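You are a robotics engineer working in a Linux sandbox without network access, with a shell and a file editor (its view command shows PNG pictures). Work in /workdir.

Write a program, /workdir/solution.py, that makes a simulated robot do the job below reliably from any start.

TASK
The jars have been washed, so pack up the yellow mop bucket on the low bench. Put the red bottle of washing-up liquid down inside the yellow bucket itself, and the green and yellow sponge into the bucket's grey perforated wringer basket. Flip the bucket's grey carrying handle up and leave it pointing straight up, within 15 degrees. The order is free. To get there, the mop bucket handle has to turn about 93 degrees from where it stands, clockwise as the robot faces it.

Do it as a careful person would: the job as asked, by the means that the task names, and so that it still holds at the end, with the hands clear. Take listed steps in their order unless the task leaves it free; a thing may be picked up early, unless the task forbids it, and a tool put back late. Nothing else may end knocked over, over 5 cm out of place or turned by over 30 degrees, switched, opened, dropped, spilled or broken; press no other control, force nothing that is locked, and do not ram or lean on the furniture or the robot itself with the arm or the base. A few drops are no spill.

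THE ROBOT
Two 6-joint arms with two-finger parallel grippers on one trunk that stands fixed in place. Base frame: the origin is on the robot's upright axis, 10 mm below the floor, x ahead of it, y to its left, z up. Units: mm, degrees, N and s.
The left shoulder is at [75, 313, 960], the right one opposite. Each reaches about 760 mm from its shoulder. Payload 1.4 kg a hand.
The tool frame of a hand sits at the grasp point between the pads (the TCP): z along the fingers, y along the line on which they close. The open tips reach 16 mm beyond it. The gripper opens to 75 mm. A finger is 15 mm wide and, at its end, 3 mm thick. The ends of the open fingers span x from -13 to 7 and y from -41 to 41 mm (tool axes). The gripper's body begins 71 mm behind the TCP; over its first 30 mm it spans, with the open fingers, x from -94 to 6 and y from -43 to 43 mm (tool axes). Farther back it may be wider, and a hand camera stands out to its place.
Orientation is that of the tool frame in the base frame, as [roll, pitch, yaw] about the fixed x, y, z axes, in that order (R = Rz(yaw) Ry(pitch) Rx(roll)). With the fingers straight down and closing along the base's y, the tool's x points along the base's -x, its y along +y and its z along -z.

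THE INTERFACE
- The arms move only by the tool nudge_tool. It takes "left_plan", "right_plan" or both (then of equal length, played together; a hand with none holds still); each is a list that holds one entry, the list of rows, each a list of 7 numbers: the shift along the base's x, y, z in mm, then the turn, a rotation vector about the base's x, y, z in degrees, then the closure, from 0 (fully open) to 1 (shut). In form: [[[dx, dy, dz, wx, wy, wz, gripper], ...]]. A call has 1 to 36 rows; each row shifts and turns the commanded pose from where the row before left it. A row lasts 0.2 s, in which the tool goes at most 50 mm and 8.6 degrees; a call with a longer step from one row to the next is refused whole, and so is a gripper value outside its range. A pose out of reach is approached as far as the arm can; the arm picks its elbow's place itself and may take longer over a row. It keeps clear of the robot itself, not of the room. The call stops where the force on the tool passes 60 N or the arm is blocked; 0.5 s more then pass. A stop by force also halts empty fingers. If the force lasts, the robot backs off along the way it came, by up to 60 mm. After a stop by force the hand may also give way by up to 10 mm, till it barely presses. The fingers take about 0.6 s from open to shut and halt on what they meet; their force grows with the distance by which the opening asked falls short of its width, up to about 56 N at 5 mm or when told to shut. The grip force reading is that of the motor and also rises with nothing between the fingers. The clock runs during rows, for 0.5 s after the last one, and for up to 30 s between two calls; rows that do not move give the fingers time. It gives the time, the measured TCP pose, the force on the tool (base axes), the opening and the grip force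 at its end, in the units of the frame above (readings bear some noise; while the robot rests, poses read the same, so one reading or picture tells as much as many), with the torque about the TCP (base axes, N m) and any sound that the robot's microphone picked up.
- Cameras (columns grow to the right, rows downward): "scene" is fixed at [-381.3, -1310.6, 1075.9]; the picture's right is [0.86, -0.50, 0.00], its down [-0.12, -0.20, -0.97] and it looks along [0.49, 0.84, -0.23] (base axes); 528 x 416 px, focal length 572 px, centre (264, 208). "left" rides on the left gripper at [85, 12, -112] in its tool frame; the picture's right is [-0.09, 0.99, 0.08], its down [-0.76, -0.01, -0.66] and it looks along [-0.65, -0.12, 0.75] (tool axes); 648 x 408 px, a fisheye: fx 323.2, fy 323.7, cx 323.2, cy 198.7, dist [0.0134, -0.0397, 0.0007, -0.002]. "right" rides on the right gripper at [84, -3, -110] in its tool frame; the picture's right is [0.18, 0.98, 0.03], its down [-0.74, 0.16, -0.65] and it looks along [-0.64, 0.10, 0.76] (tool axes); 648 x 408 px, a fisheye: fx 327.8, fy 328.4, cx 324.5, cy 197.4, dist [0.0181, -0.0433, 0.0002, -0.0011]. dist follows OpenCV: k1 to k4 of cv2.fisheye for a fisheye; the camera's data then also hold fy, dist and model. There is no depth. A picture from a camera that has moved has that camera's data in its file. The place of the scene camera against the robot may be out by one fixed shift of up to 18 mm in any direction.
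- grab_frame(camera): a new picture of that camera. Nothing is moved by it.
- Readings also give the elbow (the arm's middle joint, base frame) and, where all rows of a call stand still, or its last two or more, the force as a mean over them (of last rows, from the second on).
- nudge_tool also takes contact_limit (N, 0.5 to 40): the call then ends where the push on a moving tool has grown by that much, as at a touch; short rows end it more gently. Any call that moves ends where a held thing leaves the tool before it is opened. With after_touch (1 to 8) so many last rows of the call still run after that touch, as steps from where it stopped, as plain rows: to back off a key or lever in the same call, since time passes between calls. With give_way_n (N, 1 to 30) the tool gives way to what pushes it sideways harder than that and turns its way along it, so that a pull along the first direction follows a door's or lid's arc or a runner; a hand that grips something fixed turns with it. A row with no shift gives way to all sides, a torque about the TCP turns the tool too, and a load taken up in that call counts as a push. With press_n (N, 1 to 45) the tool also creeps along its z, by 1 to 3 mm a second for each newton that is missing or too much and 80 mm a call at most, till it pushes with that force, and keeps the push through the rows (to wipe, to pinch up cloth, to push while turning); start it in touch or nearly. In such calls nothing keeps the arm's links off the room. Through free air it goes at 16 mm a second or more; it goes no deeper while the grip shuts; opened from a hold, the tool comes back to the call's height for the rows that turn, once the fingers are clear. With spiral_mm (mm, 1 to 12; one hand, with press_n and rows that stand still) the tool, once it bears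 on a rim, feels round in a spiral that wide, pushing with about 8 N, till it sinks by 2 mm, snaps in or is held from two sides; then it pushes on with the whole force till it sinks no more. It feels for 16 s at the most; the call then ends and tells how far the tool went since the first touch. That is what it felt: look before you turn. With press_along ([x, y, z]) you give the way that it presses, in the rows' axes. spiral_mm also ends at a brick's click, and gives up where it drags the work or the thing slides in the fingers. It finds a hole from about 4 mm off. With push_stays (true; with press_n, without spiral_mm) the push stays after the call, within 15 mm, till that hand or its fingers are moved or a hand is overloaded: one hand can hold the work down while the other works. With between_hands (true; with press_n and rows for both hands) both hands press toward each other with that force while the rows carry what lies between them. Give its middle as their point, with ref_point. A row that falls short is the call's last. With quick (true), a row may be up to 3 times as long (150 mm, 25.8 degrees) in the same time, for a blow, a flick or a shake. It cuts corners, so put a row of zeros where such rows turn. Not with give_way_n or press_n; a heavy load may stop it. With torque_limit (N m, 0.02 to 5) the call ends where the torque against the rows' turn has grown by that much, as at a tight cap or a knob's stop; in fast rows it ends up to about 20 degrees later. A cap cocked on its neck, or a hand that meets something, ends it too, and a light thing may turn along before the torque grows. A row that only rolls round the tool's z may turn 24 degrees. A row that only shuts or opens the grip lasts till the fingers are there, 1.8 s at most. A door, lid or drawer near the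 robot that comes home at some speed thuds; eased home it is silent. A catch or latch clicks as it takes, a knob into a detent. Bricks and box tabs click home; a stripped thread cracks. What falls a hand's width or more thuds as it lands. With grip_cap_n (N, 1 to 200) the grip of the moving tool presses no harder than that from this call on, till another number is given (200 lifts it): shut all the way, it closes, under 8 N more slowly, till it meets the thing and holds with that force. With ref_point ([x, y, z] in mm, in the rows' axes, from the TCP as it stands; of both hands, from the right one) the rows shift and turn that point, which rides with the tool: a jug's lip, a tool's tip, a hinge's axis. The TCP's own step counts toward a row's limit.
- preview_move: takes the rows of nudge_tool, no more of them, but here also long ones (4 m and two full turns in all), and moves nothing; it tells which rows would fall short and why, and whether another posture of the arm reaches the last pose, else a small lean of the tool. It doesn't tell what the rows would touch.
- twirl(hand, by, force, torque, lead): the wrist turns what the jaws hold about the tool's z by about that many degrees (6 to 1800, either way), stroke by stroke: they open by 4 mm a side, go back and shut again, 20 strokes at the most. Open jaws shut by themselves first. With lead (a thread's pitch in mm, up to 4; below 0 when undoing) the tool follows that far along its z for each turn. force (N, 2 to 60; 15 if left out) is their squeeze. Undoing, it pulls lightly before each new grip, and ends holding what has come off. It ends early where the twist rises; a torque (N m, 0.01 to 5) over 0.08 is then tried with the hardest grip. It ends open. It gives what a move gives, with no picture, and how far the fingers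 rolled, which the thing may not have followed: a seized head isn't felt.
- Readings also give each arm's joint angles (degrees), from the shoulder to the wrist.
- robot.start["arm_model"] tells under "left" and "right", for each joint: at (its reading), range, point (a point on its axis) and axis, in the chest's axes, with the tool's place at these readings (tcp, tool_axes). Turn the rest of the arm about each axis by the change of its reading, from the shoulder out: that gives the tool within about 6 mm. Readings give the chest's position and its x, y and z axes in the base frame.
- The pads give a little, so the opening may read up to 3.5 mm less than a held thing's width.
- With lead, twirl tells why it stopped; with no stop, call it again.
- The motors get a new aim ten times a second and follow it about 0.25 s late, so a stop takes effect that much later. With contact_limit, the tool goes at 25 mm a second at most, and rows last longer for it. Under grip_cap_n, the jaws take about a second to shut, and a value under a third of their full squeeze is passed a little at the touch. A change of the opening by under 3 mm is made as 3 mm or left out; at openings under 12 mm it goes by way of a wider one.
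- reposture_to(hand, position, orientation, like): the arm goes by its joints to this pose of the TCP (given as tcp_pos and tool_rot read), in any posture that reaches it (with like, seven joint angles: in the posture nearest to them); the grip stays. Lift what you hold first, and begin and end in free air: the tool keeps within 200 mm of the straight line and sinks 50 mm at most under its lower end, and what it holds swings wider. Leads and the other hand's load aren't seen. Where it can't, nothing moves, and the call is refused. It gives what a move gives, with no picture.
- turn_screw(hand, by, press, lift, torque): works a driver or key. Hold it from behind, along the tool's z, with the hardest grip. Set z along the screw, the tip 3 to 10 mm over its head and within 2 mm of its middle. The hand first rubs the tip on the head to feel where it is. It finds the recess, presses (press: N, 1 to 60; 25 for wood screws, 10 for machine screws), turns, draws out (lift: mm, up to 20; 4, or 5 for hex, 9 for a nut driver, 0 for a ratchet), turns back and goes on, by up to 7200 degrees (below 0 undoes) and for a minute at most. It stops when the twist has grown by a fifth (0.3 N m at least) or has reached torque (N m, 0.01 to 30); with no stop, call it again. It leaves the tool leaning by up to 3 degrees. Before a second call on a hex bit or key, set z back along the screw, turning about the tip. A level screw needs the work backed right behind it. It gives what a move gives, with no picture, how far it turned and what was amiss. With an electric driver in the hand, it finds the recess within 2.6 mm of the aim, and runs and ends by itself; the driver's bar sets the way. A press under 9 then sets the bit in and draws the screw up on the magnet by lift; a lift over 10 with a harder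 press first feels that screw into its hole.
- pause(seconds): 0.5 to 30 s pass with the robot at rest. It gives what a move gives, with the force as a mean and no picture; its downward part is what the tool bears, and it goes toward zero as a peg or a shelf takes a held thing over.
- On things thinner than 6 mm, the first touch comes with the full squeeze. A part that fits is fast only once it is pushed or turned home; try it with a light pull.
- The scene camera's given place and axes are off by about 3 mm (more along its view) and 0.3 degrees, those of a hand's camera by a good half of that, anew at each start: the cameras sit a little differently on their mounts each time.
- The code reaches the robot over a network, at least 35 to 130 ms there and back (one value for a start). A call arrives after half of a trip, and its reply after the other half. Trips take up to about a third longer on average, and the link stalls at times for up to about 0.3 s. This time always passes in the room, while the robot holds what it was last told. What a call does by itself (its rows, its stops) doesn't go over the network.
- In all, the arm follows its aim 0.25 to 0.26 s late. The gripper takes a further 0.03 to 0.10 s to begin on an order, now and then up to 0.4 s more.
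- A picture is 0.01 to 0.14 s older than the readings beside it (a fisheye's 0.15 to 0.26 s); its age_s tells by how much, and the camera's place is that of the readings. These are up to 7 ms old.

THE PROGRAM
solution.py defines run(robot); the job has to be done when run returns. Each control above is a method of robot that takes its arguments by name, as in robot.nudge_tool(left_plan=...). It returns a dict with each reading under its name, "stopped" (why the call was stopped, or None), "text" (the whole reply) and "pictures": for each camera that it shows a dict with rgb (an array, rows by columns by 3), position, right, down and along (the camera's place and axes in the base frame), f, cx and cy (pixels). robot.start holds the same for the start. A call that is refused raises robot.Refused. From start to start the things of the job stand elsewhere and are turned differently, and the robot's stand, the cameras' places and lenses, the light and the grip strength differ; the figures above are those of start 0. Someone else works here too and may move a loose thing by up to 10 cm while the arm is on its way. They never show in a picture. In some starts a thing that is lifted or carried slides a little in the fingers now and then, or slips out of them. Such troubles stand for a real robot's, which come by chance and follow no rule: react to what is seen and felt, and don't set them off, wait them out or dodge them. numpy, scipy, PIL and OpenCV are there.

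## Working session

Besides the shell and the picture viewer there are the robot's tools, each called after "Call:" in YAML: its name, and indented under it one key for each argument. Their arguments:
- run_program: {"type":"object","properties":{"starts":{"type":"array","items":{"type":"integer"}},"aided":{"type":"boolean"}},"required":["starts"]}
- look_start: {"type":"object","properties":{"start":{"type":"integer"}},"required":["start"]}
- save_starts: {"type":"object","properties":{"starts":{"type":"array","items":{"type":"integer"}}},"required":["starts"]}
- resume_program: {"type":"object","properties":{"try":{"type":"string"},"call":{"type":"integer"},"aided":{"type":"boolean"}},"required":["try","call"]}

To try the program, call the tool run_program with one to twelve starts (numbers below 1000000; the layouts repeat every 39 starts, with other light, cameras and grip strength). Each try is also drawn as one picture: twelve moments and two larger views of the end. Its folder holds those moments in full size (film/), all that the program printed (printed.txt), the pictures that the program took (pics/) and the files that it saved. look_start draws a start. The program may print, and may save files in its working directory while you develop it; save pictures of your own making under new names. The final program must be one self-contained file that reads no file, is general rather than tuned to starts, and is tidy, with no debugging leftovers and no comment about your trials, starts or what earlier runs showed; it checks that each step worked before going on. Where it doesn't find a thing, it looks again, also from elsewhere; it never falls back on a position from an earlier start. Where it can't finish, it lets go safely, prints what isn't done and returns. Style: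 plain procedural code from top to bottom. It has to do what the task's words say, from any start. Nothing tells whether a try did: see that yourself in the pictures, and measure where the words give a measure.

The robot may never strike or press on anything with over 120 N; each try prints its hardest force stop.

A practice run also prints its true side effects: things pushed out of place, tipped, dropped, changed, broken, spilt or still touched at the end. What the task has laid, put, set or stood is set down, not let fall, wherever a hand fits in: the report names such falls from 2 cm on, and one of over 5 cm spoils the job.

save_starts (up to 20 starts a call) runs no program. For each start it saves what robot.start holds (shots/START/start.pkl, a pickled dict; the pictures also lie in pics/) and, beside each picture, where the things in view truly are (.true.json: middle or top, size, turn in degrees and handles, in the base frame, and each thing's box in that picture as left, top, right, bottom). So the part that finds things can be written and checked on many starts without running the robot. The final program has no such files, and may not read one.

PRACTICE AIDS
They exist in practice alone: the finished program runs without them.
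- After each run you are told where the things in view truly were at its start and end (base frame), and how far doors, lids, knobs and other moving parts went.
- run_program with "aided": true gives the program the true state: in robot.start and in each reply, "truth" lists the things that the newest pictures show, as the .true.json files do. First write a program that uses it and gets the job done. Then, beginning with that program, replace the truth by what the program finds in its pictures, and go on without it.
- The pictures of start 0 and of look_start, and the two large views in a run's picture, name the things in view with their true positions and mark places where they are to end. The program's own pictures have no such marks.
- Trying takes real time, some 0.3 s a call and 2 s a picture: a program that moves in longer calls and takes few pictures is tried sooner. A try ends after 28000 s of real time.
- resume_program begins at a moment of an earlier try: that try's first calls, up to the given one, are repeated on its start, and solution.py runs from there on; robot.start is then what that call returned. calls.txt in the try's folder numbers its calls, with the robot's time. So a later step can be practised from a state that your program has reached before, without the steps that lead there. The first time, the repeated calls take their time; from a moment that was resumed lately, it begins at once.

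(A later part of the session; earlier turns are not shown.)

```bash
cd /workdir && cat src/g_move.py src/h_plan.py
```

```text
# ---------------------------------------------------------------- moving an arm
# A step that goes wrong raises RuntimeError; attempt() then frees the hand, looks again and has another go.

def grab(robot, w, camera):
    return make_view(w, camera, robot.grab_frame(camera=camera)['pictures'][camera])


def look(robot, w, camera):
    """A new picture. It also updates the filter, and finds the bucket again if that has been moved. Unless a hand
    may have done that, the bucket now belongs where it is."""
    view, before = grab(robot, w, camera), w['state'][:3].copy()
    view['tracked'] = track_bucket(w, view)
    if view['tracked'] is False:
        others = [grab(robot, w, name) for name in (SIDE if camera == 'scene' else ['scene'])]
        if not any(track_bucket(w, other) for other in others):
            search_bucket(w, [view, *others])
    if not w['touching']:
        w['home'] = w['home'] + w['state'][:3] - before
    return view


def within_limits(q):
    return np.clip(q + FLEX * np.clip(JOINT_MIN[2] - q[..., 2:3], 0, JOINT_MIN[2] - ELBOW_BEND), JOINT_MIN, JOINT_MAX)


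def sag(w, hand, q):
    """The degrees by which the joints give for each newton that the held thing weighs."""
    heights = (arm_shape(hand, q[..., None, :] + 0.1 * np.eye(7, 6))[0] @ w['held'])[..., 2, 3] / 1000
    return np.degrees((heights[..., 6:] - heights[..., :6]) / np.radians(0.1) / STIFFNESS)


def reset_arm(robot, w, hand):
    """Orders an arm to where it is, with its elbow bent the right way, so that its commanded pose is known.
    `goal` is what the joints are meant to read; `lead` and `trim` are added to it against friction."""
    q = np.clip(joints_now(w, hand), JOINT_MIN + 3, JOINT_MAX - 0.5)
    aim, like = arm_shape(hand, q)[0], list(w['read'][hand + '_joint angles'])
    like[1], like[3], like[4] = q[1:4].tolist()
    angles = Rotation.from_matrix(aim[:3, :3]).as_euler('xyz', degrees=True).tolist()
    w[hand].update(aim=read_pose(w, hand), goal=q, lead=np.zeros(6), trim=np.zeros(6), weight=0)
    with suppress(robot.Refused):
        w['read'].update(robot.reposture_to(hand=hand, position=aim[:3, 3].tolist(), orientation=angles, like=like))
        w[hand]['aim'] = aim


def send(robot, w, hand, aims):
    """Plays commanded poses as rows."""
    arm, read = w[hand], w['read']
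    aims = np.array([arm['aim'], *aims])
    rows = np.c_[np.diff(aims[:, :3, 3], axis=0), turn_between(aims[:-1], aims[1:]), [arm['grip']] * (len(aims) - 1)]
    for i in range(0, len(rows), 36):
        read.update(robot.nudge_tool(**{hand + '_plan': [rows[i:i + 36].tolist()]}))
        arm['aim'] = aims[min(i + 36, len(rows))]
        if read['stopped'] or 'out of reach' in read['text']:
            why = read['stopped'] or 'a pose is out of reach'
            reset_arm(robot, w, hand)
            raise RuntimeError(why)


def follow(robot, w, hand, goals, speed, weight=None):
    """Takes the joints through these readings, easing in and out, with orders that allow for friction and load."""
    arm = w[hand]
    if w['read'][hand + '_joint angles'][3] < ELBOW_BEND + 2:
        reset_arm(robot, w, hand)
    orders = [arm_joints(hand, arm['aim'])]
    fine = np.vstack([np.linspace(a, b, 13)[1:] for a, b in zip([arm['goal'], *goals], goals)])
    for q, load in zip(fine, np.linspace(arm['weight'], arm['weight'] if weight is None else weight, len(fine))):
        step = q - arm['goal']
        arm.update(lead=np.clip(arm['lead'] + 2 * step, -FRICTION, FRICTION), goal=q, weight=load,
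                   trim=arm['trim'] * np.exp(-abs(step).max() / 4))
        orders.append(q + arm['lead'] + arm['trim'] - (load * sag(w, hand, q) if load else 0))
    orders = within_limits(np.array(orders))
    poses = arm_shape(hand, orders)[0]
    steps = np.max([np.linalg.norm(np.diff(poses[:, :3, 3], axis=0), axis=1), 5 * abs(np.diff(orders, axis=0)).max(1),
                    5 * np.linalg.norm(turn_between(poses[:-1], poses[1:]), axis=1)], axis=0)
    way = np.r_[0, np.cumsum(steps + 1e-6)]
    eased = way[-1] * (1 - cos(np.linspace(0, 180, int(8 * way[-1] / speed) + 3)[1:])) / 2
    send(robot, w, hand, arm_shape(hand, np.column_stack([np.interp(eased, way, joint) for joint in orders.T]))[0])


def reachable(w, hand, T):
    """The joint readings for a pose, or as near to it as the arm reaches."""
    return within_limits(joints_for(w, hand, T)[0])


def slide(robot, w, hand, T, speed=90, weight=None):
    """Moves the tool straight to a pose."""
    start, s = true_pose(w['state'], hand, w[hand]['goal']), np.linspace(0, 1, 9)[1:, None]
    line = pose((turn(s * turn_between(start, T)) @ start)[:, :3, :3], start[:3, 3] + s * (T - start)[:3, 3])
    follow(robot, w, hand, reachable(w, hand, line), speed, weight)


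def lag(w, hand):
    """How far the tool is from where it was sent."""
    return (read_pose(w, hand) - arm_shape(hand, w[hand]['goal'])[0])[:3, 3]


def settle(robot, w, hand):
    """Trims the orders till the tool is where it was sent, and tells if it got there. A heavy thing in the hand
    is first weighed, by how the joints give."""
    arm = w[hand]
    for go in range(3 + bool(arm['weight'])):
        miss, weight = joints_now(w, hand) - arm['goal'], arm['weight']
        if not 2.5 < np.linalg.norm(lag(w, hand)) < 45:
            break
        if weight and go == 0:
            give = sag(w, hand, arm['goal']) / FRICTION
            weight = np.clip(weight + miss / FRICTION @ give / (give @ give), 1, 15)
        else:
            stretched = arm['goal'][2] < JOINT_MIN[2] + 8
            arm['trim'] = np.clip(arm['trim'] - miss + stretched * miss[2] * FLEX, -2.5, 2.5)
        follow(robot, w, hand, [arm['goal']], 60, weight)
    return np.linalg.norm(lag(w, hand)) < 12


def relax(robot, w, hand, weight=None):
    """Orders the arm to where it is, so that it no longer presses on anything."""
    w[hand]['trim'] = np.zeros(6)
    follow(robot, w, hand, [joints_now(w, hand)], 60, weight)


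def move_in(robot, w, hand, T):
    """Slides to a pose with little room round it, and makes sure that the hand gets there."""
    slide(robot, w, hand, T)
    if not settle(robot, w, hand):
        relax(robot, w, hand)
        raise RuntimeError('the hand is caught on something')


def set_grip(robot, w, hand, width):
    """Orders an opening. A soft thing that gives way can be reported as lost, so the readings have to tell."""
    if w[hand]['grip'] != 1 - width / OPEN:
        w[hand]['grip'] = 1 - width / OPEN
        with suppress(RuntimeError):
            send(robot, w, hand, [w[hand]['aim']])


def holds(w, hand):
    return w['read'][hand + '_width'] > 8 and w['read'][hand + '_grasp_force'] > 0.8


def check_hold(w):
    hand, name = w['holding']
    if not holds(w, hand):
        raise RuntimeError(f'the {name} has slipped out')


def travel(robot, w, hand, goal):
    """Takes the joints to a goal through free air, by a detour if something is in the way. The bottle is kept
    upright, or it would swivel between the fingers."""
    start, width = w[hand]['goal'], w['read'][hand + '_width']
    carried = w['holding'][1] if w['holding'] and w['holding'][0] == hand else None

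    def least_gap(T):
        least = room(w, hand, T, width, skip=carried)[1].min(-1)
        if carried:
            points, radii = thing_balls(carried)
            least = np.minimum(least, (gaps(w, carry(T @ w['held'], points), skip=carried) - radii).min(-1))
        return least

    def path(via):
        corners = start, via[:, :6], via[:, 6:], goal
        q = np.concatenate([np.linspace(a, b, 9)[1:] for a, b in zip(corners, corners[1:])])
        if carried == 'bottle':
            T = true_pose(w['state'], hand, q[:-1])
            axis = (T @ w['held'])[..., :3, 2]
            righted = turn(unit(np.cross(axis, UP)) * tilt_of(axis)[..., None]) @ T
            q[:-1] = reachable(w, hand, pose(righted[..., :3, :3], T[..., :3, 3]))
        return q

    def judge(via):
        q = path(via)
        T = true_pose(w['state'], hand, q)
        from_ends = np.linalg.norm((T[:, :, None] - ends)[..., :3, 3], axis=-1)
        least, wanted = least_gap(T), (end_gaps[:, None, None] - 3 + 0.25 * from_ends).min(-1)
        near, tight = (lack(least, np.minimum(wanted, margin)) for margin in (45, 18))
        near[0] += (carried == 'bottle') * lack(5, tilt_of((T @ w['held'])[..., :3, 2]))
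        strides = np.diff(q, axis=0, prepend=np.broadcast_to(start, q[:1].shape)) * [1, 1, 0.8, 0.5, 0.4, 0.25]
        return (near + 5 * tight).sum((0, 1)) + np.sqrt((strides ** 2).sum((0, 2))), near.max(), tight.max()

    ends = true_pose(w['state'], hand, np.array([start, goal]))
    end_gaps, via = least_gap(ends), np.linspace(start, goal, 4)[1:3]
    if judge(via.reshape(1, 12))[1] > 0:
        bounds = np.clip(via + np.outer([-1, 1], [25, 55, 45, 45, 25, 30])[:, None], JOINT_MIN + 5, JOINT_MAX - 5)
        via = optimise(lambda p: judge(p)[0], *bounds.reshape(2, 12), 60, 48)[0]
        if judge(via.reshape(1, 12))[2] > 10:
            raise RuntimeError('the arm has no free way')
    follow(robot, w, hand, path(via.reshape(1, 12))[:, 0], 200)


# ---------------------------------------------------------------- choosing poses
# Each planner lets `optimise` judge many candidates p at once, by the reach and the room that they leave.

def bearing(hand, point):
    return atan2(point[..., 1] - ARM_BASE[hand][1], point[..., 0] - ARM_BASE[hand][0])


def span(hand, point):
    return np.hypot(*(point - ARM_BASE[hand])[:2])


def nearest_hand(point):
    return min(SIDE, key=lambda hand: span(hand, point))


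def attitude(heading, lean, slope, roll):
    """A tool that points down, and is then rolled, leant sideways and sloped toward a heading."""
    return (turn(vec(0, 0, heading)) @ turn(vec(0, -slope, 0)) @ turn(vec(lean, 0, 0)) @ turn(vec(0, 0, -roll))
            @ np.diag([-1.0, 1, -1, 1]))


def rising(T, slant, heights):
    """Poses on a way up from T."""
    return shift(np.reshape(heights, (-1, 1, 1)) * vec(slant[:, 0], slant[:, 1], 1)) @ T


def plan_view(w, hand, target, distance, roll=0):
    """Joint readings at which the hand's camera looks down on a point, as steeply as the arm allows."""
    def cost(q):
        T = true_pose(w['state'], hand, q)
        ray = target - (T @ w['mount'][hand])[:, :3, 3]
        astray = np.linalg.norm(unit(ray) - T[:, :3, :3] @ [-sin(22), 0, cos(22)], axis=1)
        too_far = np.linalg.norm(ray, axis=1) - distance
        misses = np.array([30 * astray, too_far / 20, (q[:, 4] - 90) / 8, (q[:, 5] - roll) / 10])
        return (misses ** 2).sum(0) + 100 * unit(ray)[:, 2] + 3 * lack(room(w, hand, T, OPEN)[1].min((0, 2)), 50)

    azimuth = np.clip(bearing(hand, target) * SIDE[hand], -35, 90) * SIDE[hand]
    return optimise(cost, [azimuth - 25, -10, 26, -60, 50, -100], [azimuth + 25, 110, 150, 82, 130, 100], 60, 48)[0]


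def plan_wipe(w, hand, stroke):
    """The cost and the poses of a wipe in which one open fingertip comes down on the sponge, as near to its
    middle as it reaches, and takes it along by a stroke."""
    top = sponge_top(w)[0][:3, 3]
    toward = unit((ARM_BASE[hand] - top) * [1, 1, 0])
    course = top + np.array([(-28, 0, 70), (-28, 0, 14), (0, 0, -7), (0, 1, -7), (0, 1, 70)]) @ [toward, stroke, UP]

    def judge(p):
        way = (shift(course[:, None] + p[:, 3:4] * toward) @ attitude(bearing(hand, top), *p.T[:3])
               @ shift(vec(-6, np.copysign(39, p[:, 4]), -15)))
        spare, arm = room(w, hand, way, OPEN)
        fault = lack(spare.min(0), 0.8) + lack(arm.min((0, 1, 3)), 20) / 4
        return 10 * fault + p[:, 3] + ((p[:, :3] / [40, 40, 100]) ** 2).sum(1), way

    p, cost = optimise(lambda p: judge(p)[0], [-50, -30, -115, 0, -1], [50, 70, 115, 55, 1])
    return cost, judge(p[None])[1][:, 0]


def plan_push(w, hand, spot, stroke):
    """The cost of a push on the bucket with the shut fingertips, and the ways up from its beginning and its end."""
    heights = np.array([0, 20, 45, 70, 95, 125])[:, None, None]
    after = dict(w, state=w['state'] + np.r_[stroke, np.zeros(25)])

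    def judge(p):
        run_up = ((heights > 0) * p[:, 3:4] + heights * p[:, 4:]) * unit(stroke)
        way = shift(spot + heights * UP - run_up) @ attitude(bearing(hand, spot), *p.T[:3]) @ shift([0, 0, -12])
        spare, arm = room(w, hand, way, 0)
        end_spare, end = room(after, hand, shift(stroke) @ way, 0, skip='bottle')
        arm = np.minimum(arm, end)
        least = np.minimum(arm[:2, 0, :, 16:].min((0, 2)), arm[:2, 1:].min((0, 1, 3)))
        fault = (lack(least, 10) + lack(np.r_[spare, end_spare].min(0), 1) + lack(arm[3].min((0, 2)), 25) / 3
                 + lack(arm[2, ..., 30:].min((0, 2)), 15) / 6)
        comfort = lack(least, 25) + 0.4 * lack(end[:2, 0, :, 30:].min((0, 2)), 50)
        return 6 * fault + comfort + ((p / [30, 30, 60, 30, 0.3]) ** 2).sum(1), way

    p, cost = optimise(lambda p: judge(p)[0], [-50, -30, -115, 0, -0.1], [50, 70, 115, 40, 0.5], 60, 54)
    way = judge(p[None])[1][:, 0]
    return cost, way, shift(stroke - 15 * unit(stroke)) @ way


def plan_drag(w, hand, stroke):
    """The cost and the pose of a pinch on the bucket's rim, as near as may be to the point that leads the stroke."""
    bucket = bucket_pose(w['state'])
    x, y, _ = stroke @ bucket[:3, :3]

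    def judge(p):
        angle = atan2(y / RIM[1], x / RIM[0]) + p[:, 0]
        heading = atan2(sin(angle) / RIM[1], cos(angle) / RIM[0]) + np.copysign(90, p[:, 1])
        T = bucket @ shift(ring(np.add(RIM, [-4, -4, 9]), angle)) @ attitude(heading, p[:, 2], p[:, 3], 0)
        spare, arm = room(w, hand, shift([[0 * UP], [70 * UP], [stroke]]) @ T, OPEN)
        least = np.minimum(arm[:, :2].min((0, 1, 3)), arm[3].min((0, 2)) - 12)
        return 5 * lack(least, 12) + 5 * lack(spare.min(0), 4) + ((p / [10, 9, 4, 20]) ** 2).sum(1), T

    p, cost = optimise(lambda p: judge(p)[0], [-85, -1, -12, -45], [85, 1, 12, 45], 40, 60)
    return cost, judge(p[None])[1][0]


def bottle_places(w, hand, held, p):
    """Ways out from the bottle standing in the bucket, their cost, and by how much they lack room."""
    middle = carry(bucket_pose(w['state']), vec(p[:, 0], p[:, 1], 119 + p[:, 3]))
    ahead = inv(held)[..., :3, 2] - inv(held)[..., :3, 0]
    heading = bearing(hand, middle) + p[:, 2] - atan2(ahead[..., 1], ahead[..., 0])
    way = rising(shift(middle) @ turn(vec(0, 0, heading)) @ inv(held), p[:, 4:], [0, 20, 45, 80, 130, 210, 295])
    spare, arm = room(w, hand, way, RELEASE['bottle'], skip='bottle')
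    points, radii = thing_balls('bottle')
    bottle = gaps(w, carry(way @ held, points))[:2] - radii
    least = np.minimum(arm[:2].min((0, 1, 3)), bottle.min((0, 1, 3)) - 3)
    fault = lack(least, 9) + lack(spare.min(0), 4) + lack(arm[3].min((0, 2)), 20)
    return way, lack(least, 25) + 5 * fault + 1.5 * p[:, 3] + 5 * (p[:, 4:] ** 2).sum(1), fault + 0.25 * p[:, 3]


def sponge_places(w, hand, held, p):
    """Ways out from the sponge with its low end on the basket's floor, their cost, and by how much they lack room.
    The fingers have to be about level with each other, or the sponge rides out again on the lower one."""
    floor = carry(bucket_pose(w['state']), vec([BASKET_X], 0, BASKET_FLOOR[2] + 3))
    T = attitude(bearing(hand, floor), p[:, 3], p[:, 4], p[:, 5])
    points, radii = thing_balls('sponge')
    turned = carry(T @ held, points)
    offset = p[:, :3] - np.c_[turned.mean(1)[:, :2], (turned[..., 2] - radii).min(1)]
    x, y, z = np.moveaxis(turned + offset[:, None], -1, 0)
    way = rising(shift(floor + offset) @ T, p[:, 6:], [0, 15, 42, 63, 85, 115, 165])
    spare, arm = room(w, hand, way, RELEASE['sponge'])
    inside = (BASKET_FLOOR[0] + 0.33 * z - np.hypot(x, y) - radii).min(1)
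    entry = (gaps(w, carry(way[2:] @ held, points))[:2] - radii).min((0, 1, 3))
    least = np.minimum(arm[:2].min((0, 1, 3)), np.minimum(inside + 6, entry + 3))
    tilt = np.degrees(np.arcsin(abs(T[:, 2, 1])))
    fault = lack(least, 9) + lack(spare.min(0), 2) + lack(arm[3].min((0, 2)), 20) + 0.3 * lack(20, tilt)
    drift = (vec(p[:, 6], p[:, 7], 1) * T[:, :3, 1]).sum(1)
    cost = 0.3 * lack(least, 16) + 0.6 * p[:, 2] + 0.5 * z.mean(1) + 2 * (p[:, 6:] ** 2).sum(1) + (tilt / 12) ** 2
    return way, cost + 10 * fault + (drift / 0.12) ** 2, fault + 0.4 * lack(8, p[:, 2]) + 0.3 * lack(45, z.mean(1))


def bottle_grasps(w, hand, p):
    """Pinches of the standing bottle's cap, and their cost."""
    cap = carry(w['bottle'], vec([0], 0, CAP))
    T = shift(cap) @ attitude(bearing(hand, cap) + p[:, 0], 0, p[:, 1], 0) @ shift([4, 0, 1])
    return T, (p[:, 0] / 60) ** 2


def sponge_top(w):
    """A level frame on top of the sponge with x along it, and half its length that way."""
    sponge, half = w['sponge'], np.array([45, 30, 15])
    along = int(abs(sponge[2, 0]) > 0.7)
    heading = atan2(sponge[1, along], sponge[0, along])
    return shift(sponge[:3, 3] + abs(sponge[2, :3]) @ half * UP) @ turn(heading * UP), half[along]


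def sponge_grasps(w, hand, p):
    """Pinches across the sponge, from either end, and their cost: deep, square and central ones hold best."""
    (end, along, depth, lean, skew, slope), (top, half) = p.T, sponge_top(w)
    T = (top @ turn(vec(0, 0, 180 * (end > 0))) @ shift(vec(along * (half - 17), 0, -depth)) @ turn(vec(lean, 0, 0))
         @ attitude(skew, 0, slope, 0))
    return T, 1.5 * lack(depth, 13) + (lean / 4) ** 2 + (skew / 3) ** 2 + 3 * along ** 2 + (slope / 30) ** 2


GRASPS = {'bottle': (bottle_grasps, [-110, -25], [110, 50]),
          'sponge': (sponge_grasps, [-1, -1, 11, -12, -10, -45], [1, 1, 17, 12, 10, 55])}
PLACES = {'bottle': (bottle_places, [-140, -75, -130, 0, -0.3, -0.3], [-75, 75, 130, 25, 0.3, 0.3]),
          'sponge': (sponge_places, [-45, -45, 0, -50, -20, -118, -0.6, -0.6], [45, 45, 45, 50, 75, 118, 0.6, 0.6])}


def plan_grasp(w, hand, name):
    """The grasp that best suits both picking a thing up and putting it in, and by how much each lacks room."""
    (grasps, low, high), (places, place_low, place_high) = GRASPS[name], PLACES[name]

    def judge(p):
        T, cost = grasps(w, hand, p[:, :len(low)])
        spare, arm = room(w, hand, np.array([T, T @ BACK, shift(70 * UP) @ T]), OPEN, skip=name)
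        fault = (lack(spare.min(0), 2) + lack(arm[2].min((0, 2)), 3) + lack(arm[2, ..., 30:].min((0, 2)), 12)
                 + lack(arm[:2].min((0, 1, 3)), 10) + lack(arm[3].min((0, 2)), 20))
        comfort = 0.1 * lack(arm[[0, 1, 3]].min((0, 1, 3)), 50) + 0.1 * lack(spare.min(0), 15)
        _, place_cost, place_fault = places(w, hand, inv(T) @ w[name], p[:, len(low):])
        return cost + 12 * fault + comfort + place_cost, T, fault, place_fault

    found = []
    for quarter in np.ndindex(2, 2):
        bounds = np.array([low + place_low, high + place_high])
        bounds[quarter, [0, 1]] = bounds[:, :2].mean(0)
        found.append(optimise(lambda p: judge(p)[0], *bounds, 7 * bounds.shape[1], 60))
    return [part[0] for part in judge(min(found, key=lambda entry: entry[1])[0][None])[1:]]


def plan_place(w, hand, name):
    """The way out, in the bucket's frame, from where the held thing is best put down, and its lack of room."""
    places, low, high = PLACES[name]
    p, _ = optimise(lambda p: places(w, hand, w['held'], p)[1], low, high, 80, 150)
    way, _, fault = places(w, hand, w['held'], p[None])
    return inv(bucket_pose(w['state'])) @ way[:, 0], fault[0]


def plan_hoist(w, hand):
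    """The cost and the poses of a way on which the lying bottle is hoisted by its cap, swivelling between the
    fingers till it hangs over the spot where its middle lay."""
    axis, progress = w['bottle'][:3, 2], np.linspace(0, 1, 7)[:, None]
    caps = (shift(w['bottle'][:3, 3] - 2 * UP) @ turn(atan2(axis[1], axis[0]) * UP)
            @ shift(vec((CAP - 2) * cos(90 * progress), 0, 220 * sin(90 * progress)))
            @ turn(vec(0, 90 - 70 * progress, 0)))

    def judge(p):
        way = caps @ attitude(p[:, 0] + progress * p[:, 1], 0, (1 - progress) * p[:, 2] + progress * p[:, 3], 0)
        spare, arm = room(w, hand, np.r_[way, way[:1] @ BACK], OPEN, skip='bottle')
        fault = lack(spare.min(0), 2) + lack(arm[2].min((0, 2)), 2) + lack(arm[[0, 1, 3]].min((0, 1, 3)), 12)
        return 10 * fault + ((p[:, 1:] / [30, 60, 15]) ** 2).sum(1), way

    p, cost = optimise(lambda p: judge(p)[0], [-60, -60, -95, -20], [240, 60, 95, 40])
    return cost, judge(p[None])[1][:, 0], caps[-1, 0] @ turn((90 + p[1]) * UP) @ shift(-CAP * UP)


def handle_stroke(w, hand, p, angles):
    """Poses in which the edge of the shut fingers bears on the handle at these angles; also how steeply that edge
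    meets it, and the way outward from the bow. p holds the spot on the bow, the tool's attitude and its change."""
    frames, face = bucket_pose(w['state']) @ handle_frame(angles), np.sign(w['handle'])
    spot = carry(frames, ring(np.add(HANDLE, [HANDLE_BAR[0], HANDLE_BAR[0], -face * HANDLE_BAR[1]]), p[:, 0] - 90))
    out = unit(vec(sin(p[:, 0]) / HANDLE[0], -cos(p[:, 0]) / HANDLE[1], 0)) @ np.swapaxes(frames[:, :3, :3], 1, 2)
    lift = face * frames[:, None, :3, 2]
    progress = np.clip(1 - abs(angles) / 75, 0, 1)[:, None, None]
    T = attitude(bearing(hand, spot), *np.moveaxis(p[:, 1:4] + progress * p[:, 4:], -1, 0))
    middles = carry(T, np.array([[7.0, 7, 0], [7, -7, 0], [-17, 5, 0], [-17, -5, 0]]))
    edges = middles - carry(T, np.array([[6.0, 3, 15], [6, -3, 15], [-8, 3, 16], [-8, -3, 16]]))
    normal = np.cross(np.cross(out, lift), edges.mean(2))
    first = (middles * normal[:, :, None]).sum(-1).argmax(-1)[..., None, None]
    middle, edge = (np.take_along_axis(points, first, 2)[:, :, 0] for points in (middles, edges))
    return shift(spot - middle) @ T, atan2((edge * lift).sum(-1), (edge * out).sum(-1)), out


def plan_handle(w, hand):
    """The cost and the p of the best stroke that wedges under the handle and swings it upright."""
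    angles = w['handle'] * np.array([1, 1, 0.8, 0.55, 0.3, 0])

    def cost(p):
        T, ramp, out = handle_stroke(w, hand, p, angles)
        T[0] = shift(30 * out[0]) @ T[0]
        spare, arm = room(w, hand, T, 0, angles[:, None])
        return (abs(ramp[0] - 10 - 0.62 * abs(angles[0])) + lack(30, abs(ramp[-1] - 10)) + 5 * lack(spare.min(0), 5)
                + 2 * lack(np.minimum(arm[0], arm[1] + 3)[..., 16:].min((0, 2)), 12)
                + 2 * lack(arm[2:].min((0, 1, 3)), 30) + ((p / [20, 300, 300, 80, 20, 20, 20]) ** 2).sum(1))

    return optimise(cost, [-62, -70, -30, -115, -50, -50, -50], [62, 70, 80, 115, 50, 50, 50])[::-1]
```

```bash
cd /workdir && cat src/i_steps.py
```

```text
# ---------------------------------------------------------------- the steps of the job

def inspect(robot, w, hand, target, distance):
    """Parks the other arm and looks down on a point with this one."""
    other = next(name for name in SIDE if name != hand)
    if not np.allclose(w[other]['goal'], PARK[other]):
        travel(robot, w, other, PARK[other])
    travel(robot, w, hand, plan_view(w, hand, target, distance))
    set_grip(robot, w, hand, OPEN)
    view = look(robot, w, hand)
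    w['touching'] = False
    return view


def calibrate(robot, w, hand):
    """Views of the bucket with the wrist turned either way, which tell the joints' errors apart."""
    views = []
    for roll, distance in ((-80, 480), (80, 400)):
        travel(robot, w, hand, plan_view(w, hand, w['state'][:3] + 200 * UP, distance, roll))
        views.append(look(robot, w, hand))
    return views


def survey(robot, w, views):
    """Looks over the bench with each hand, for the jar, the loose things and how the handle stands."""
    close_views = []
    for hand, name in (('left', 'bottle'), ('right', 'sponge')):
        views.append(inspect(robot, w, hand, beside_bucket(w, 280 * SIDE[hand]), 680))
        w['jar'] = spot_jar(w, views)
        close_views += calibrate(robot, w, hand)
        w[name] = spot_thing(w, views[-1], name)
    angle, clarity = spot_handle(w, close_views)
    if abs(angle) < 70 and clarity > 5:
        w['handle'] = angle
    return True


def bucket_stays(robot, w, hand):
    before = bucket_pose(w['state'])
    for camera in (hand, 'scene'):
        look(robot, w, camera)
    return np.linalg.norm(carry(bucket_pose(w['state']) - before, vec([-120, 120], 0, 0)), axis=1).max() < 15


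def check_bucket(robot, w, hand):
    if not bucket_stays(robot, w, hand):
        raise RuntimeError('the bucket has moved')


def find_bucket(robot, w, views):
    """Finds the bucket in the views, or else in new ones from high up on either side."""
    for azimuth in (-35, 0, -60, 30):
        if search_bucket(w, views):
            return True
        for hand, side in SIDE.items():
            follow(robot, w, hand, [np.array([azimuth * side, 0, 85, 75, 90, 0])], 150)
        views[:] = [grab(robot, w, camera) for camera in ('scene', *SIDE)]
    return search_bucket(w, views)


def beside_bucket(w, left, ahead=0):
    away = unit(w['state'][:3] * [1, 1, 0])
    return w['state'][:3] + left * np.cross(UP, away) + ahead * away


def find_thing(robot, w, name):
    """Looks for a thing on the bench, where it last was and then all round the bucket. Gives the hand to take it."""
    side = 1 if name == 'bottle' else -1
    for left, ahead in ((None, None), (280, 0), (0, -200), (-280, 0), (200, 220), (-200, 220), (420, -150)):
        if left is not None:
            spot = beside_bucket(w, side * left, ahead)
            seen = spot_thing(w, inspect(robot, w, nearest_hand(spot), spot, 660), name)
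            seen = spot_thing(w, look(robot, w, 'scene'), name) if seen is None else seen
        else:
            seen = w[name]
        for _ in range(3):
            if seen is None:
                break
            w[name], spot = seen, seen[:3, 3] + (name == 'bottle') * 60 * seen[:3, 2]
            hand = nearest_hand(spot)
            seen = spot_thing(w, inspect(robot, w, hand, spot, 290), name)
            if seen is not None and np.linalg.norm((seen - w[name])[:3, 3]) < 40:
                w[name] = seen
                return hand
    raise RuntimeError(f'the {name} is not to be seen on the bench')


def haul(robot, w, hand, T, stroke):
    """Moves the tool from a pose by a stroke against a load, making up for the arm's give."""
    slide(robot, w, hand, shift(stroke) @ T, 35)
    slide(robot, w, hand, shift(stroke + np.clip(-lag(w, hand) @ unit(stroke), 0, 45) * unit(stroke)) @ T, 35)


def push(robot, w, hand, spot, stroke):
    """Sets the shut fingertips down at a spot beside the bucket, moves them by a stroke and lifts them."""
    cost, way_in, way_out = plan_push(w, hand, spot, stroke)
    if cost > 75:
        raise RuntimeError('there is no room for a push')
    set_grip(robot, w, hand, 0)
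    travel(robot, w, hand, reachable(w, hand, way_in[-1]))
    check_bucket(robot, w, hand)
    w['touching'] = True
    for stage in (5, 3, 1):
        move_in(robot, w, hand, way_in[stage])
    slide(robot, w, hand, way_in[0], 35)
    haul(robot, w, hand, way_in[0], stroke)
    follow(robot, w, hand, reachable(w, hand, way_out), 50)


def draw_sponge_near(robot, w, hand, fault):
    """Wipes a far-off sponge toward the arm, the way that leaves the most room to take it. Tells if it did."""
    if span(hand, w['sponge'][:3, 3]) < 440:
        return False
    options = []
    for aside in (0, -35, 35):
        heading = bearing(hand, w['sponge'][:3, 3]) + aside
        stroke = -55 * vec(cos(heading), sin(heading), 0)
        cost, way = plan_wipe(w, hand, stroke)
        faults = plan_grasp(dict(w, sponge=shift(stroke) @ w['sponge']), hand, 'sponge')[1:]
        options.append((sum(faults) + abs(aside) / 70 + lack(75, cost), way))
    least, (above, near, *wipe) = min(options, key=lambda entry: entry[0])
    if least > fault - 1:
        return False
    travel(robot, w, hand, reachable(w, hand, above))
    move_in(robot, w, hand, near)
    for T in wipe:
        slide(robot, w, hand, T, 35)
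    return True


def drag(robot, w, hand, stroke):
    """Pinches the bucket's rim and draws it along, raised a little on that side so that it does not tip."""
    cost, T = plan_drag(w, hand, stroke)
    if cost > 90:
        raise RuntimeError('there is no room to move the bucket')
    travel(robot, w, hand, reachable(w, hand, shift(70 * UP) @ T))
    check_bucket(robot, w, hand)
    w['touching'] = True
    for height in (40, 0):
        move_in(robot, w, hand, shift(height * UP) @ T)
    try:
        set_grip(robot, w, hand, 0)
        slide(robot, w, hand, shift(8 * UP) @ T, 35, 3.5)
        haul(robot, w, hand, shift(8 * UP) @ T, stroke)
        slide(robot, w, hand, shift(stroke) @ T, 35, 0.0)
    finally:
        relax(robot, w, hand, 0.0)
        set_grip(robot, w, hand, OPEN)
    slide(robot, w, hand, shift(70 * UP) @ tool_pose(w, hand))


def slide_bucket(robot, w, stroke):
    """Drags the bucket by its rim or pushes it low on its wall, whichever there is more room for."""
    bucket = bucket_pose(w['state'])
    way, push_stroke = unit(stroke) @ bucket[:3, :3], stroke + 15 * unit(stroke)
    spot = carry(bucket, [120 * UP - way / np.hypot(way[0] / 168, way[1] / 124) - 18 * way])[0]
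    drags = [(plan_drag(w, hand, stroke)[0] + 40 * ('bottle' in w['carrier']), hand, True) for hand in SIDE]
    pushes = [(plan_push(w, hand, spot, push_stroke)[0] + 5, hand, False) for hand in SIDE]
    _, hand, by_rim = min(drags + pushes)
    inspect(robot, w, hand, w['state'][:3] + 200 * UP, 420)
    if np.linalg.norm(w['state'][:3] - bucket[:3, 3]) > 20:
        raise RuntimeError('the bucket has moved')
    if by_rim:
        drag(robot, w, hand, stroke)
    else:
        push(robot, w, hand, spot + w['state'][:3] - bucket[:3, 3], push_stroke)
    w['state'][:3] += stroke
    w['cov'][:4, :4] += np.diag([12.0, 12, 0, 5]) ** 2
    bucket_stays(robot, w, hand)
    inspect(robot, w, hand, w['state'][:3] + 200 * UP, 420)


def draw_bucket_near(robot, w, hand, name, fault):
    """Draws the bucket lengthwise toward the arm, if that makes the room which the arm lacks. Tells if it did."""
    lengthwise, best = bucket_pose(w['state'])[:3, 0], (min(fault - 1.5, 9), 0)
    way = np.sign((ARM_BASE[hand] - w['state'][:3]) @ lengthwise) * lengthwise
    for distance in np.unique(np.minimum([30, 50, 70, 90, 115], MOST_DRAWN - (w['state'][:3] - w['home']) @ way)):
        if 12 < distance < 30 * best[0]:
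            nearer = dict(w, state=w['state'] + np.r_[distance * way, np.zeros(25)])
            best = min(best, (sum(plan_grasp(nearer, hand, name)[1:]) + distance / 30, distance))
    if best[1]:
        slide_bucket(robot, w, best[1] * way)
    return best[1] > 0


def push_bucket_back(robot, w):
    """Pushes the bucket back if it has been drawn or nudged from its place. Tells if it is there."""
    if np.linalg.norm(w['home'] - w['state'][:3]) > 25:
        slide_bucket(robot, w, (w['home'] - w['state'][:3]) * [1, 1, 0])
    return np.linalg.norm(w['home'] - w['state'][:3]) <= 30


def take_hold(robot, w, hand, name, grasp):
    """Slides the open fingers round a thing and grips it."""
    slide(robot, w, hand, grasp, 60)
    if settle(robot, w, hand):
        set_grip(robot, w, hand, 0 if name == 'bottle' else 22 + 29 * abs(w[name][2, 2]))
    if not holds(w, hand):
        set_grip(robot, w, hand, OPEN)
        slide(robot, w, hand, grasp @ BACK)
        raise RuntimeError(f'the fingers did not get round the {name}')


def pick_up(robot, w, hand, name, grasp):
    """Takes a last look from close by, grips the thing, lifts it a little and weighs it."""
    travel(robot, w, hand, reachable(w, hand, grasp @ BACK))
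    for _ in range(2):
        moved = refit_thing(w, look(robot, w, hand), name)
        if moved is None:
            raise RuntimeError(f'the {name} is no longer where it was')
        grasp, w[name] = shift(moved) @ np.array([grasp, w[name]])
        slide(robot, w, hand, grasp @ BACK, 60)
        settle(robot, w, hand)
    take_hold(robot, w, hand, name, grasp)
    w['held'], w['holding'] = inv(tool_pose(w, hand)) @ w[name], (hand, name)
    slide(robot, w, hand, shift(40 * UP) @ grasp, 70, 8.0 * (name == 'bottle'))
    settle(robot, w, hand)
    check_hold(w)


def stand_up(robot, w, hand):
    """Hoists the fallen bottle by its cap, looks how it hangs, and stands it where its middle lay."""
    cost, way, hanging = plan_hoist(w, hand)
    if cost > 60:
        raise RuntimeError('the bottle lies out of reach')
    travel(robot, w, hand, reachable(w, hand, way[0] @ BACK))
    take_hold(robot, w, hand, 'bottle', way[0])
    w['held'], w['holding'] = inv(way[-1]) @ hanging, (hand, 'bottle')
    w['bottle'] = shift(w['bottle'][:3, 3] + 87 * UP) @ turn(atan2(hanging[1, 0], hanging[0, 0]) * UP)
    follow(robot, w, hand, reachable(w, hand, way[1:]), 50, 6.0)
    settle(robot, w, hand)
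    check_hold(w)
    w['held'] = spot_swivel(w, look(robot, w, hand))
    put_back(robot, w, hand, 'bottle')


def set_down(robot, w, hand, name, T):
    """Lowers the held thing onto what is under T, lets that take its weight, and opens the fingers."""
    slide(robot, w, hand, shift(-4 * UP) @ T, 35)
    for _ in range(1 + (name == 'bottle')):
        relax(robot, w, hand, 0.0)
    w['holding'], w[name] = None, tool_pose(w, hand) @ w['held']
    set_grip(robot, w, hand, RELEASE[name])


def put_back(robot, w, hand, name):
    T = w[name] @ inv(w['held'])
    travel(robot, w, hand, reachable(w, hand, shift(40 * UP) @ T))
    set_down(robot, w, hand, name, T)
    set_grip(robot, w, hand, OPEN)
    slide(robot, w, hand, T @ BACK)


def leave_in(robot, w, hand, name, way):
    """Sets the held thing down and draws the fingers out along a way. A sponge that comes along, wedged between
    them, is squared by a new grip and set down again."""
    for go in range(3):
        set_down(robot, w, hand, name, shift(4 * go * UP) @ way[0])
        w[name] = None
        relax(robot, w, hand)
        out, views = shift((way - way[0])[:, :3, 3]) @ tool_pose(w, hand), []
        for T in out[1:3]:
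            slide(robot, w, hand, T, 60)
            views.append(look(robot, w, hand))
        if name == 'bottle' or go == 2 or not sponge_comes_along(*views):
            break
        slide(robot, w, hand, way[1], 60)
        set_grip(robot, w, hand, 51)
    follow(robot, w, hand, reachable(w, hand, way[3:6]), 70)


def put_in(robot, w, hand, name):
    """Carries the held thing over the bucket, lowers it in stages with a check after each, and lets go."""
    for _ in range(3):
        way, fault = plan_place(w, hand, name)
        if fault > 8:
            raise RuntimeError(f'the place for the {name} is out of reach')
        travel(robot, w, hand, reachable(w, hand, bucket_pose(w['state']) @ way[-1]))
        if bucket_stays(robot, w, hand):
            break
    settle(robot, w, hand)
    w['touching'] = True
    for stage in (5, 3, 1):
        check_hold(w)
        move_in(robot, w, hand, bucket_pose(w['state']) @ way[stage])
        check_bucket(robot, w, hand)
    leave_in(robot, w, hand, name, bucket_pose(w['state']) @ way)


def rise(robot, w, hand):
    """Lifts a hand that is over the bucket straight out of it, with what it holds."""
    T = tool_pose(w, hand)
    x, y, z = (inv(bucket_pose(w['state'])) @ T)[:3, 3]
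    clear = {None: 335, 'sponge': 385, 'bottle': 505}[w['holding'] and w['holding'][1]]
    if ellipse_gap(x, y, *RIM[:2]) < 0 and z < clear:
        slide(robot, w, hand, shift((clear - z) * UP) @ T, 70)


def is_packed(robot, w, name):
    """Looks in its place for a thing that was carried, from above and then past the basket from either side."""
    if name not in w['carrier']:
        return False
    for aside, distance in ((0, 420), (-200, 520), (200, 520)):
        spot = carry(bucket_pose(w['state']), vec([BASKET_X if name == 'sponge' else -105], aside, 185))[0]
        hand = nearest_hand(spot) if aside else w['carrier'][name]
        if shows_packed(w, inspect(robot, w, hand, spot, distance), name):
            return True
    del w['carrier'][name]
    return False


def pack(robot, w, name):
    """One go at getting a thing to its place, or at bringing it or the bucket within reach. Tells if it is in."""
    if is_packed(robot, w, name):
        return True
    hand = find_thing(robot, w, name)
    if name == 'bottle' and tilt_of(w[name][:3, 2]) > 45:
        stand_up(robot, w, hand)
        return False
    grasp, pick_fault, place_fault = plan_grasp(w, hand, name)
    fault = pick_fault + place_fault
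    if name == 'sponge' and fault > 1 and draw_sponge_near(robot, w, hand, fault):
        return False
    if pick_fault > 10:
        raise RuntimeError(f'the {name} is out of reach')
    if place_fault > 2 and draw_bucket_near(robot, w, hand, name, fault):
        return False
    if place_fault > 8:
        raise RuntimeError(f'the place for the {name} is out of reach')
    pick_up(robot, w, hand, name, grasp)
    w['carrier'][name] = hand
    put_in(robot, w, hand, name)
    return is_packed(robot, w, name)


def swing_handle(robot, w):
    """One stroke of the shut fingers that wedges under the handle and swings it upright. Gives the hand used."""
    (_, p), hand = min(((plan_handle(w, hand), hand) for hand in SIDE), key=lambda entry: entry[0][0])

    def touching(angles, off):
        T, _, out = handle_stroke(w, hand, p[None], np.array(angles, float))
        return shift(off * out[:, 0]) @ T[:, 0]

    face = np.sign(w['handle'])
    start = np.clip(w['handle'] + 10 * face, -HANDLE_DOWN, HANDLE_DOWN)
    inspect(robot, w, hand, w['state'][:3] + 250 * UP, 400)
    set_grip(robot, w, hand, 0)
    travel(robot, w, hand, reachable(w, hand, shift(40 * UP) @ touching([start], 35)[0]))
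    check_bucket(robot, w, hand)
    w['touching'] = True
    move_in(robot, w, hand, touching([start], 25)[0])
    follow(robot, w, hand, reachable(w, hand, touching(np.linspace(start, 0, 16), -8)), 35)
    follow(robot, w, hand, reachable(w, hand, np.r_[touching([10 * face], -8), touching([15 * face], 45)]), 60)
    w['handle'] = 0.0
    return hand


def raise_handle(robot, w):
    """Swings the handle up, and tells if it is then seen to stand upright."""
    hand = swing_handle(robot, w) if abs(w['handle']) > 7 else nearest_hand(w['state'][:3])
    views = [inspect(robot, w, hand, w['state'][:3] + 330 * UP, 420), look(robot, w, 'scene')]
    w['handle'] = spot_handle(w, views)[0]
    return abs(w['handle']) <= 7


def free_hands(robot, w):
    """After a mishap: lifts the hands out of the bucket, and puts what is still held back where it came from."""
    if w['holding'] and not holds(w, w['holding'][0]):
        w['holding'] = None
    look(robot, w, 'scene')
    for hand in SIDE:
        rise(robot, w, hand)
    if w['holding']:
        put_back(robot, w, *w['holding'])


def park(robot, w):
    for hand in SIDE:
        travel(robot, w, hand, PARK[hand])
    return True


def attempt(robot, w, step, *arguments):
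    """Repeats a step till it tells that it is done, unless the same thing keeps going wrong."""
    mishaps = []
    for _ in range(14):
        try:
            free_hands(robot, w)
            if step(robot, w, *arguments):
                return True
        except (RuntimeError, robot.Refused) as mishap:
            print(f'Mishap: {mishap}')
            mishaps.append(str(mishap))
            if mishaps.count(str(mishap)) == 5:
                break
    return False


def run(robot):
    w = {'read': dict(robot.start), 'mount': {}, 'state': np.r_[500, 0, 385, np.zeros(25)], 'cov': first_covariance(),
         'handle': HANDLE_DOWN, 'jar': None, 'bottle': None, 'sponge': None, 'held': pose(), 'holding': None,
         'carrier': {}, 'touching': False, 'left': {'grip': 0.0}, 'right': {'grip': 0.0}}
    views = [make_view(w, camera, picture) for camera, picture in robot.start['pictures'].items()]
    for hand in SIDE:
        reset_arm(robot, w, hand)
    if not find_bucket(robot, w, views):
        print('Nothing is done: the mop bucket is not to be seen.')
        return
    w['home'] = w['state'][:3].copy()
    attempt(robot, w, survey, views)
    basket_is_far = bucket_pose(w['state'])[:2, 0] @ unit(w['state'][:2]) > 0.2
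    done = {}
    for name in ('sponge', 'bottle') if basket_is_far else ('bottle', 'sponge'):
        done[f'putting the {name} in'] = attempt(robot, w, pack, name)
        attempt(robot, w, push_bucket_back)
    done['raising the handle'] = attempt(robot, w, raise_handle)
    done['pushing the bucket back to its place'] = attempt(robot, w, push_bucket_back)
    done['taking the hands away'] = attempt(robot, w, park)
    undone = [step for step in done if not done[step]]
    print(f'Not done: {", ".join(undone)}.' if undone else 'Done: the bucket is packed and its handle is up.')
```

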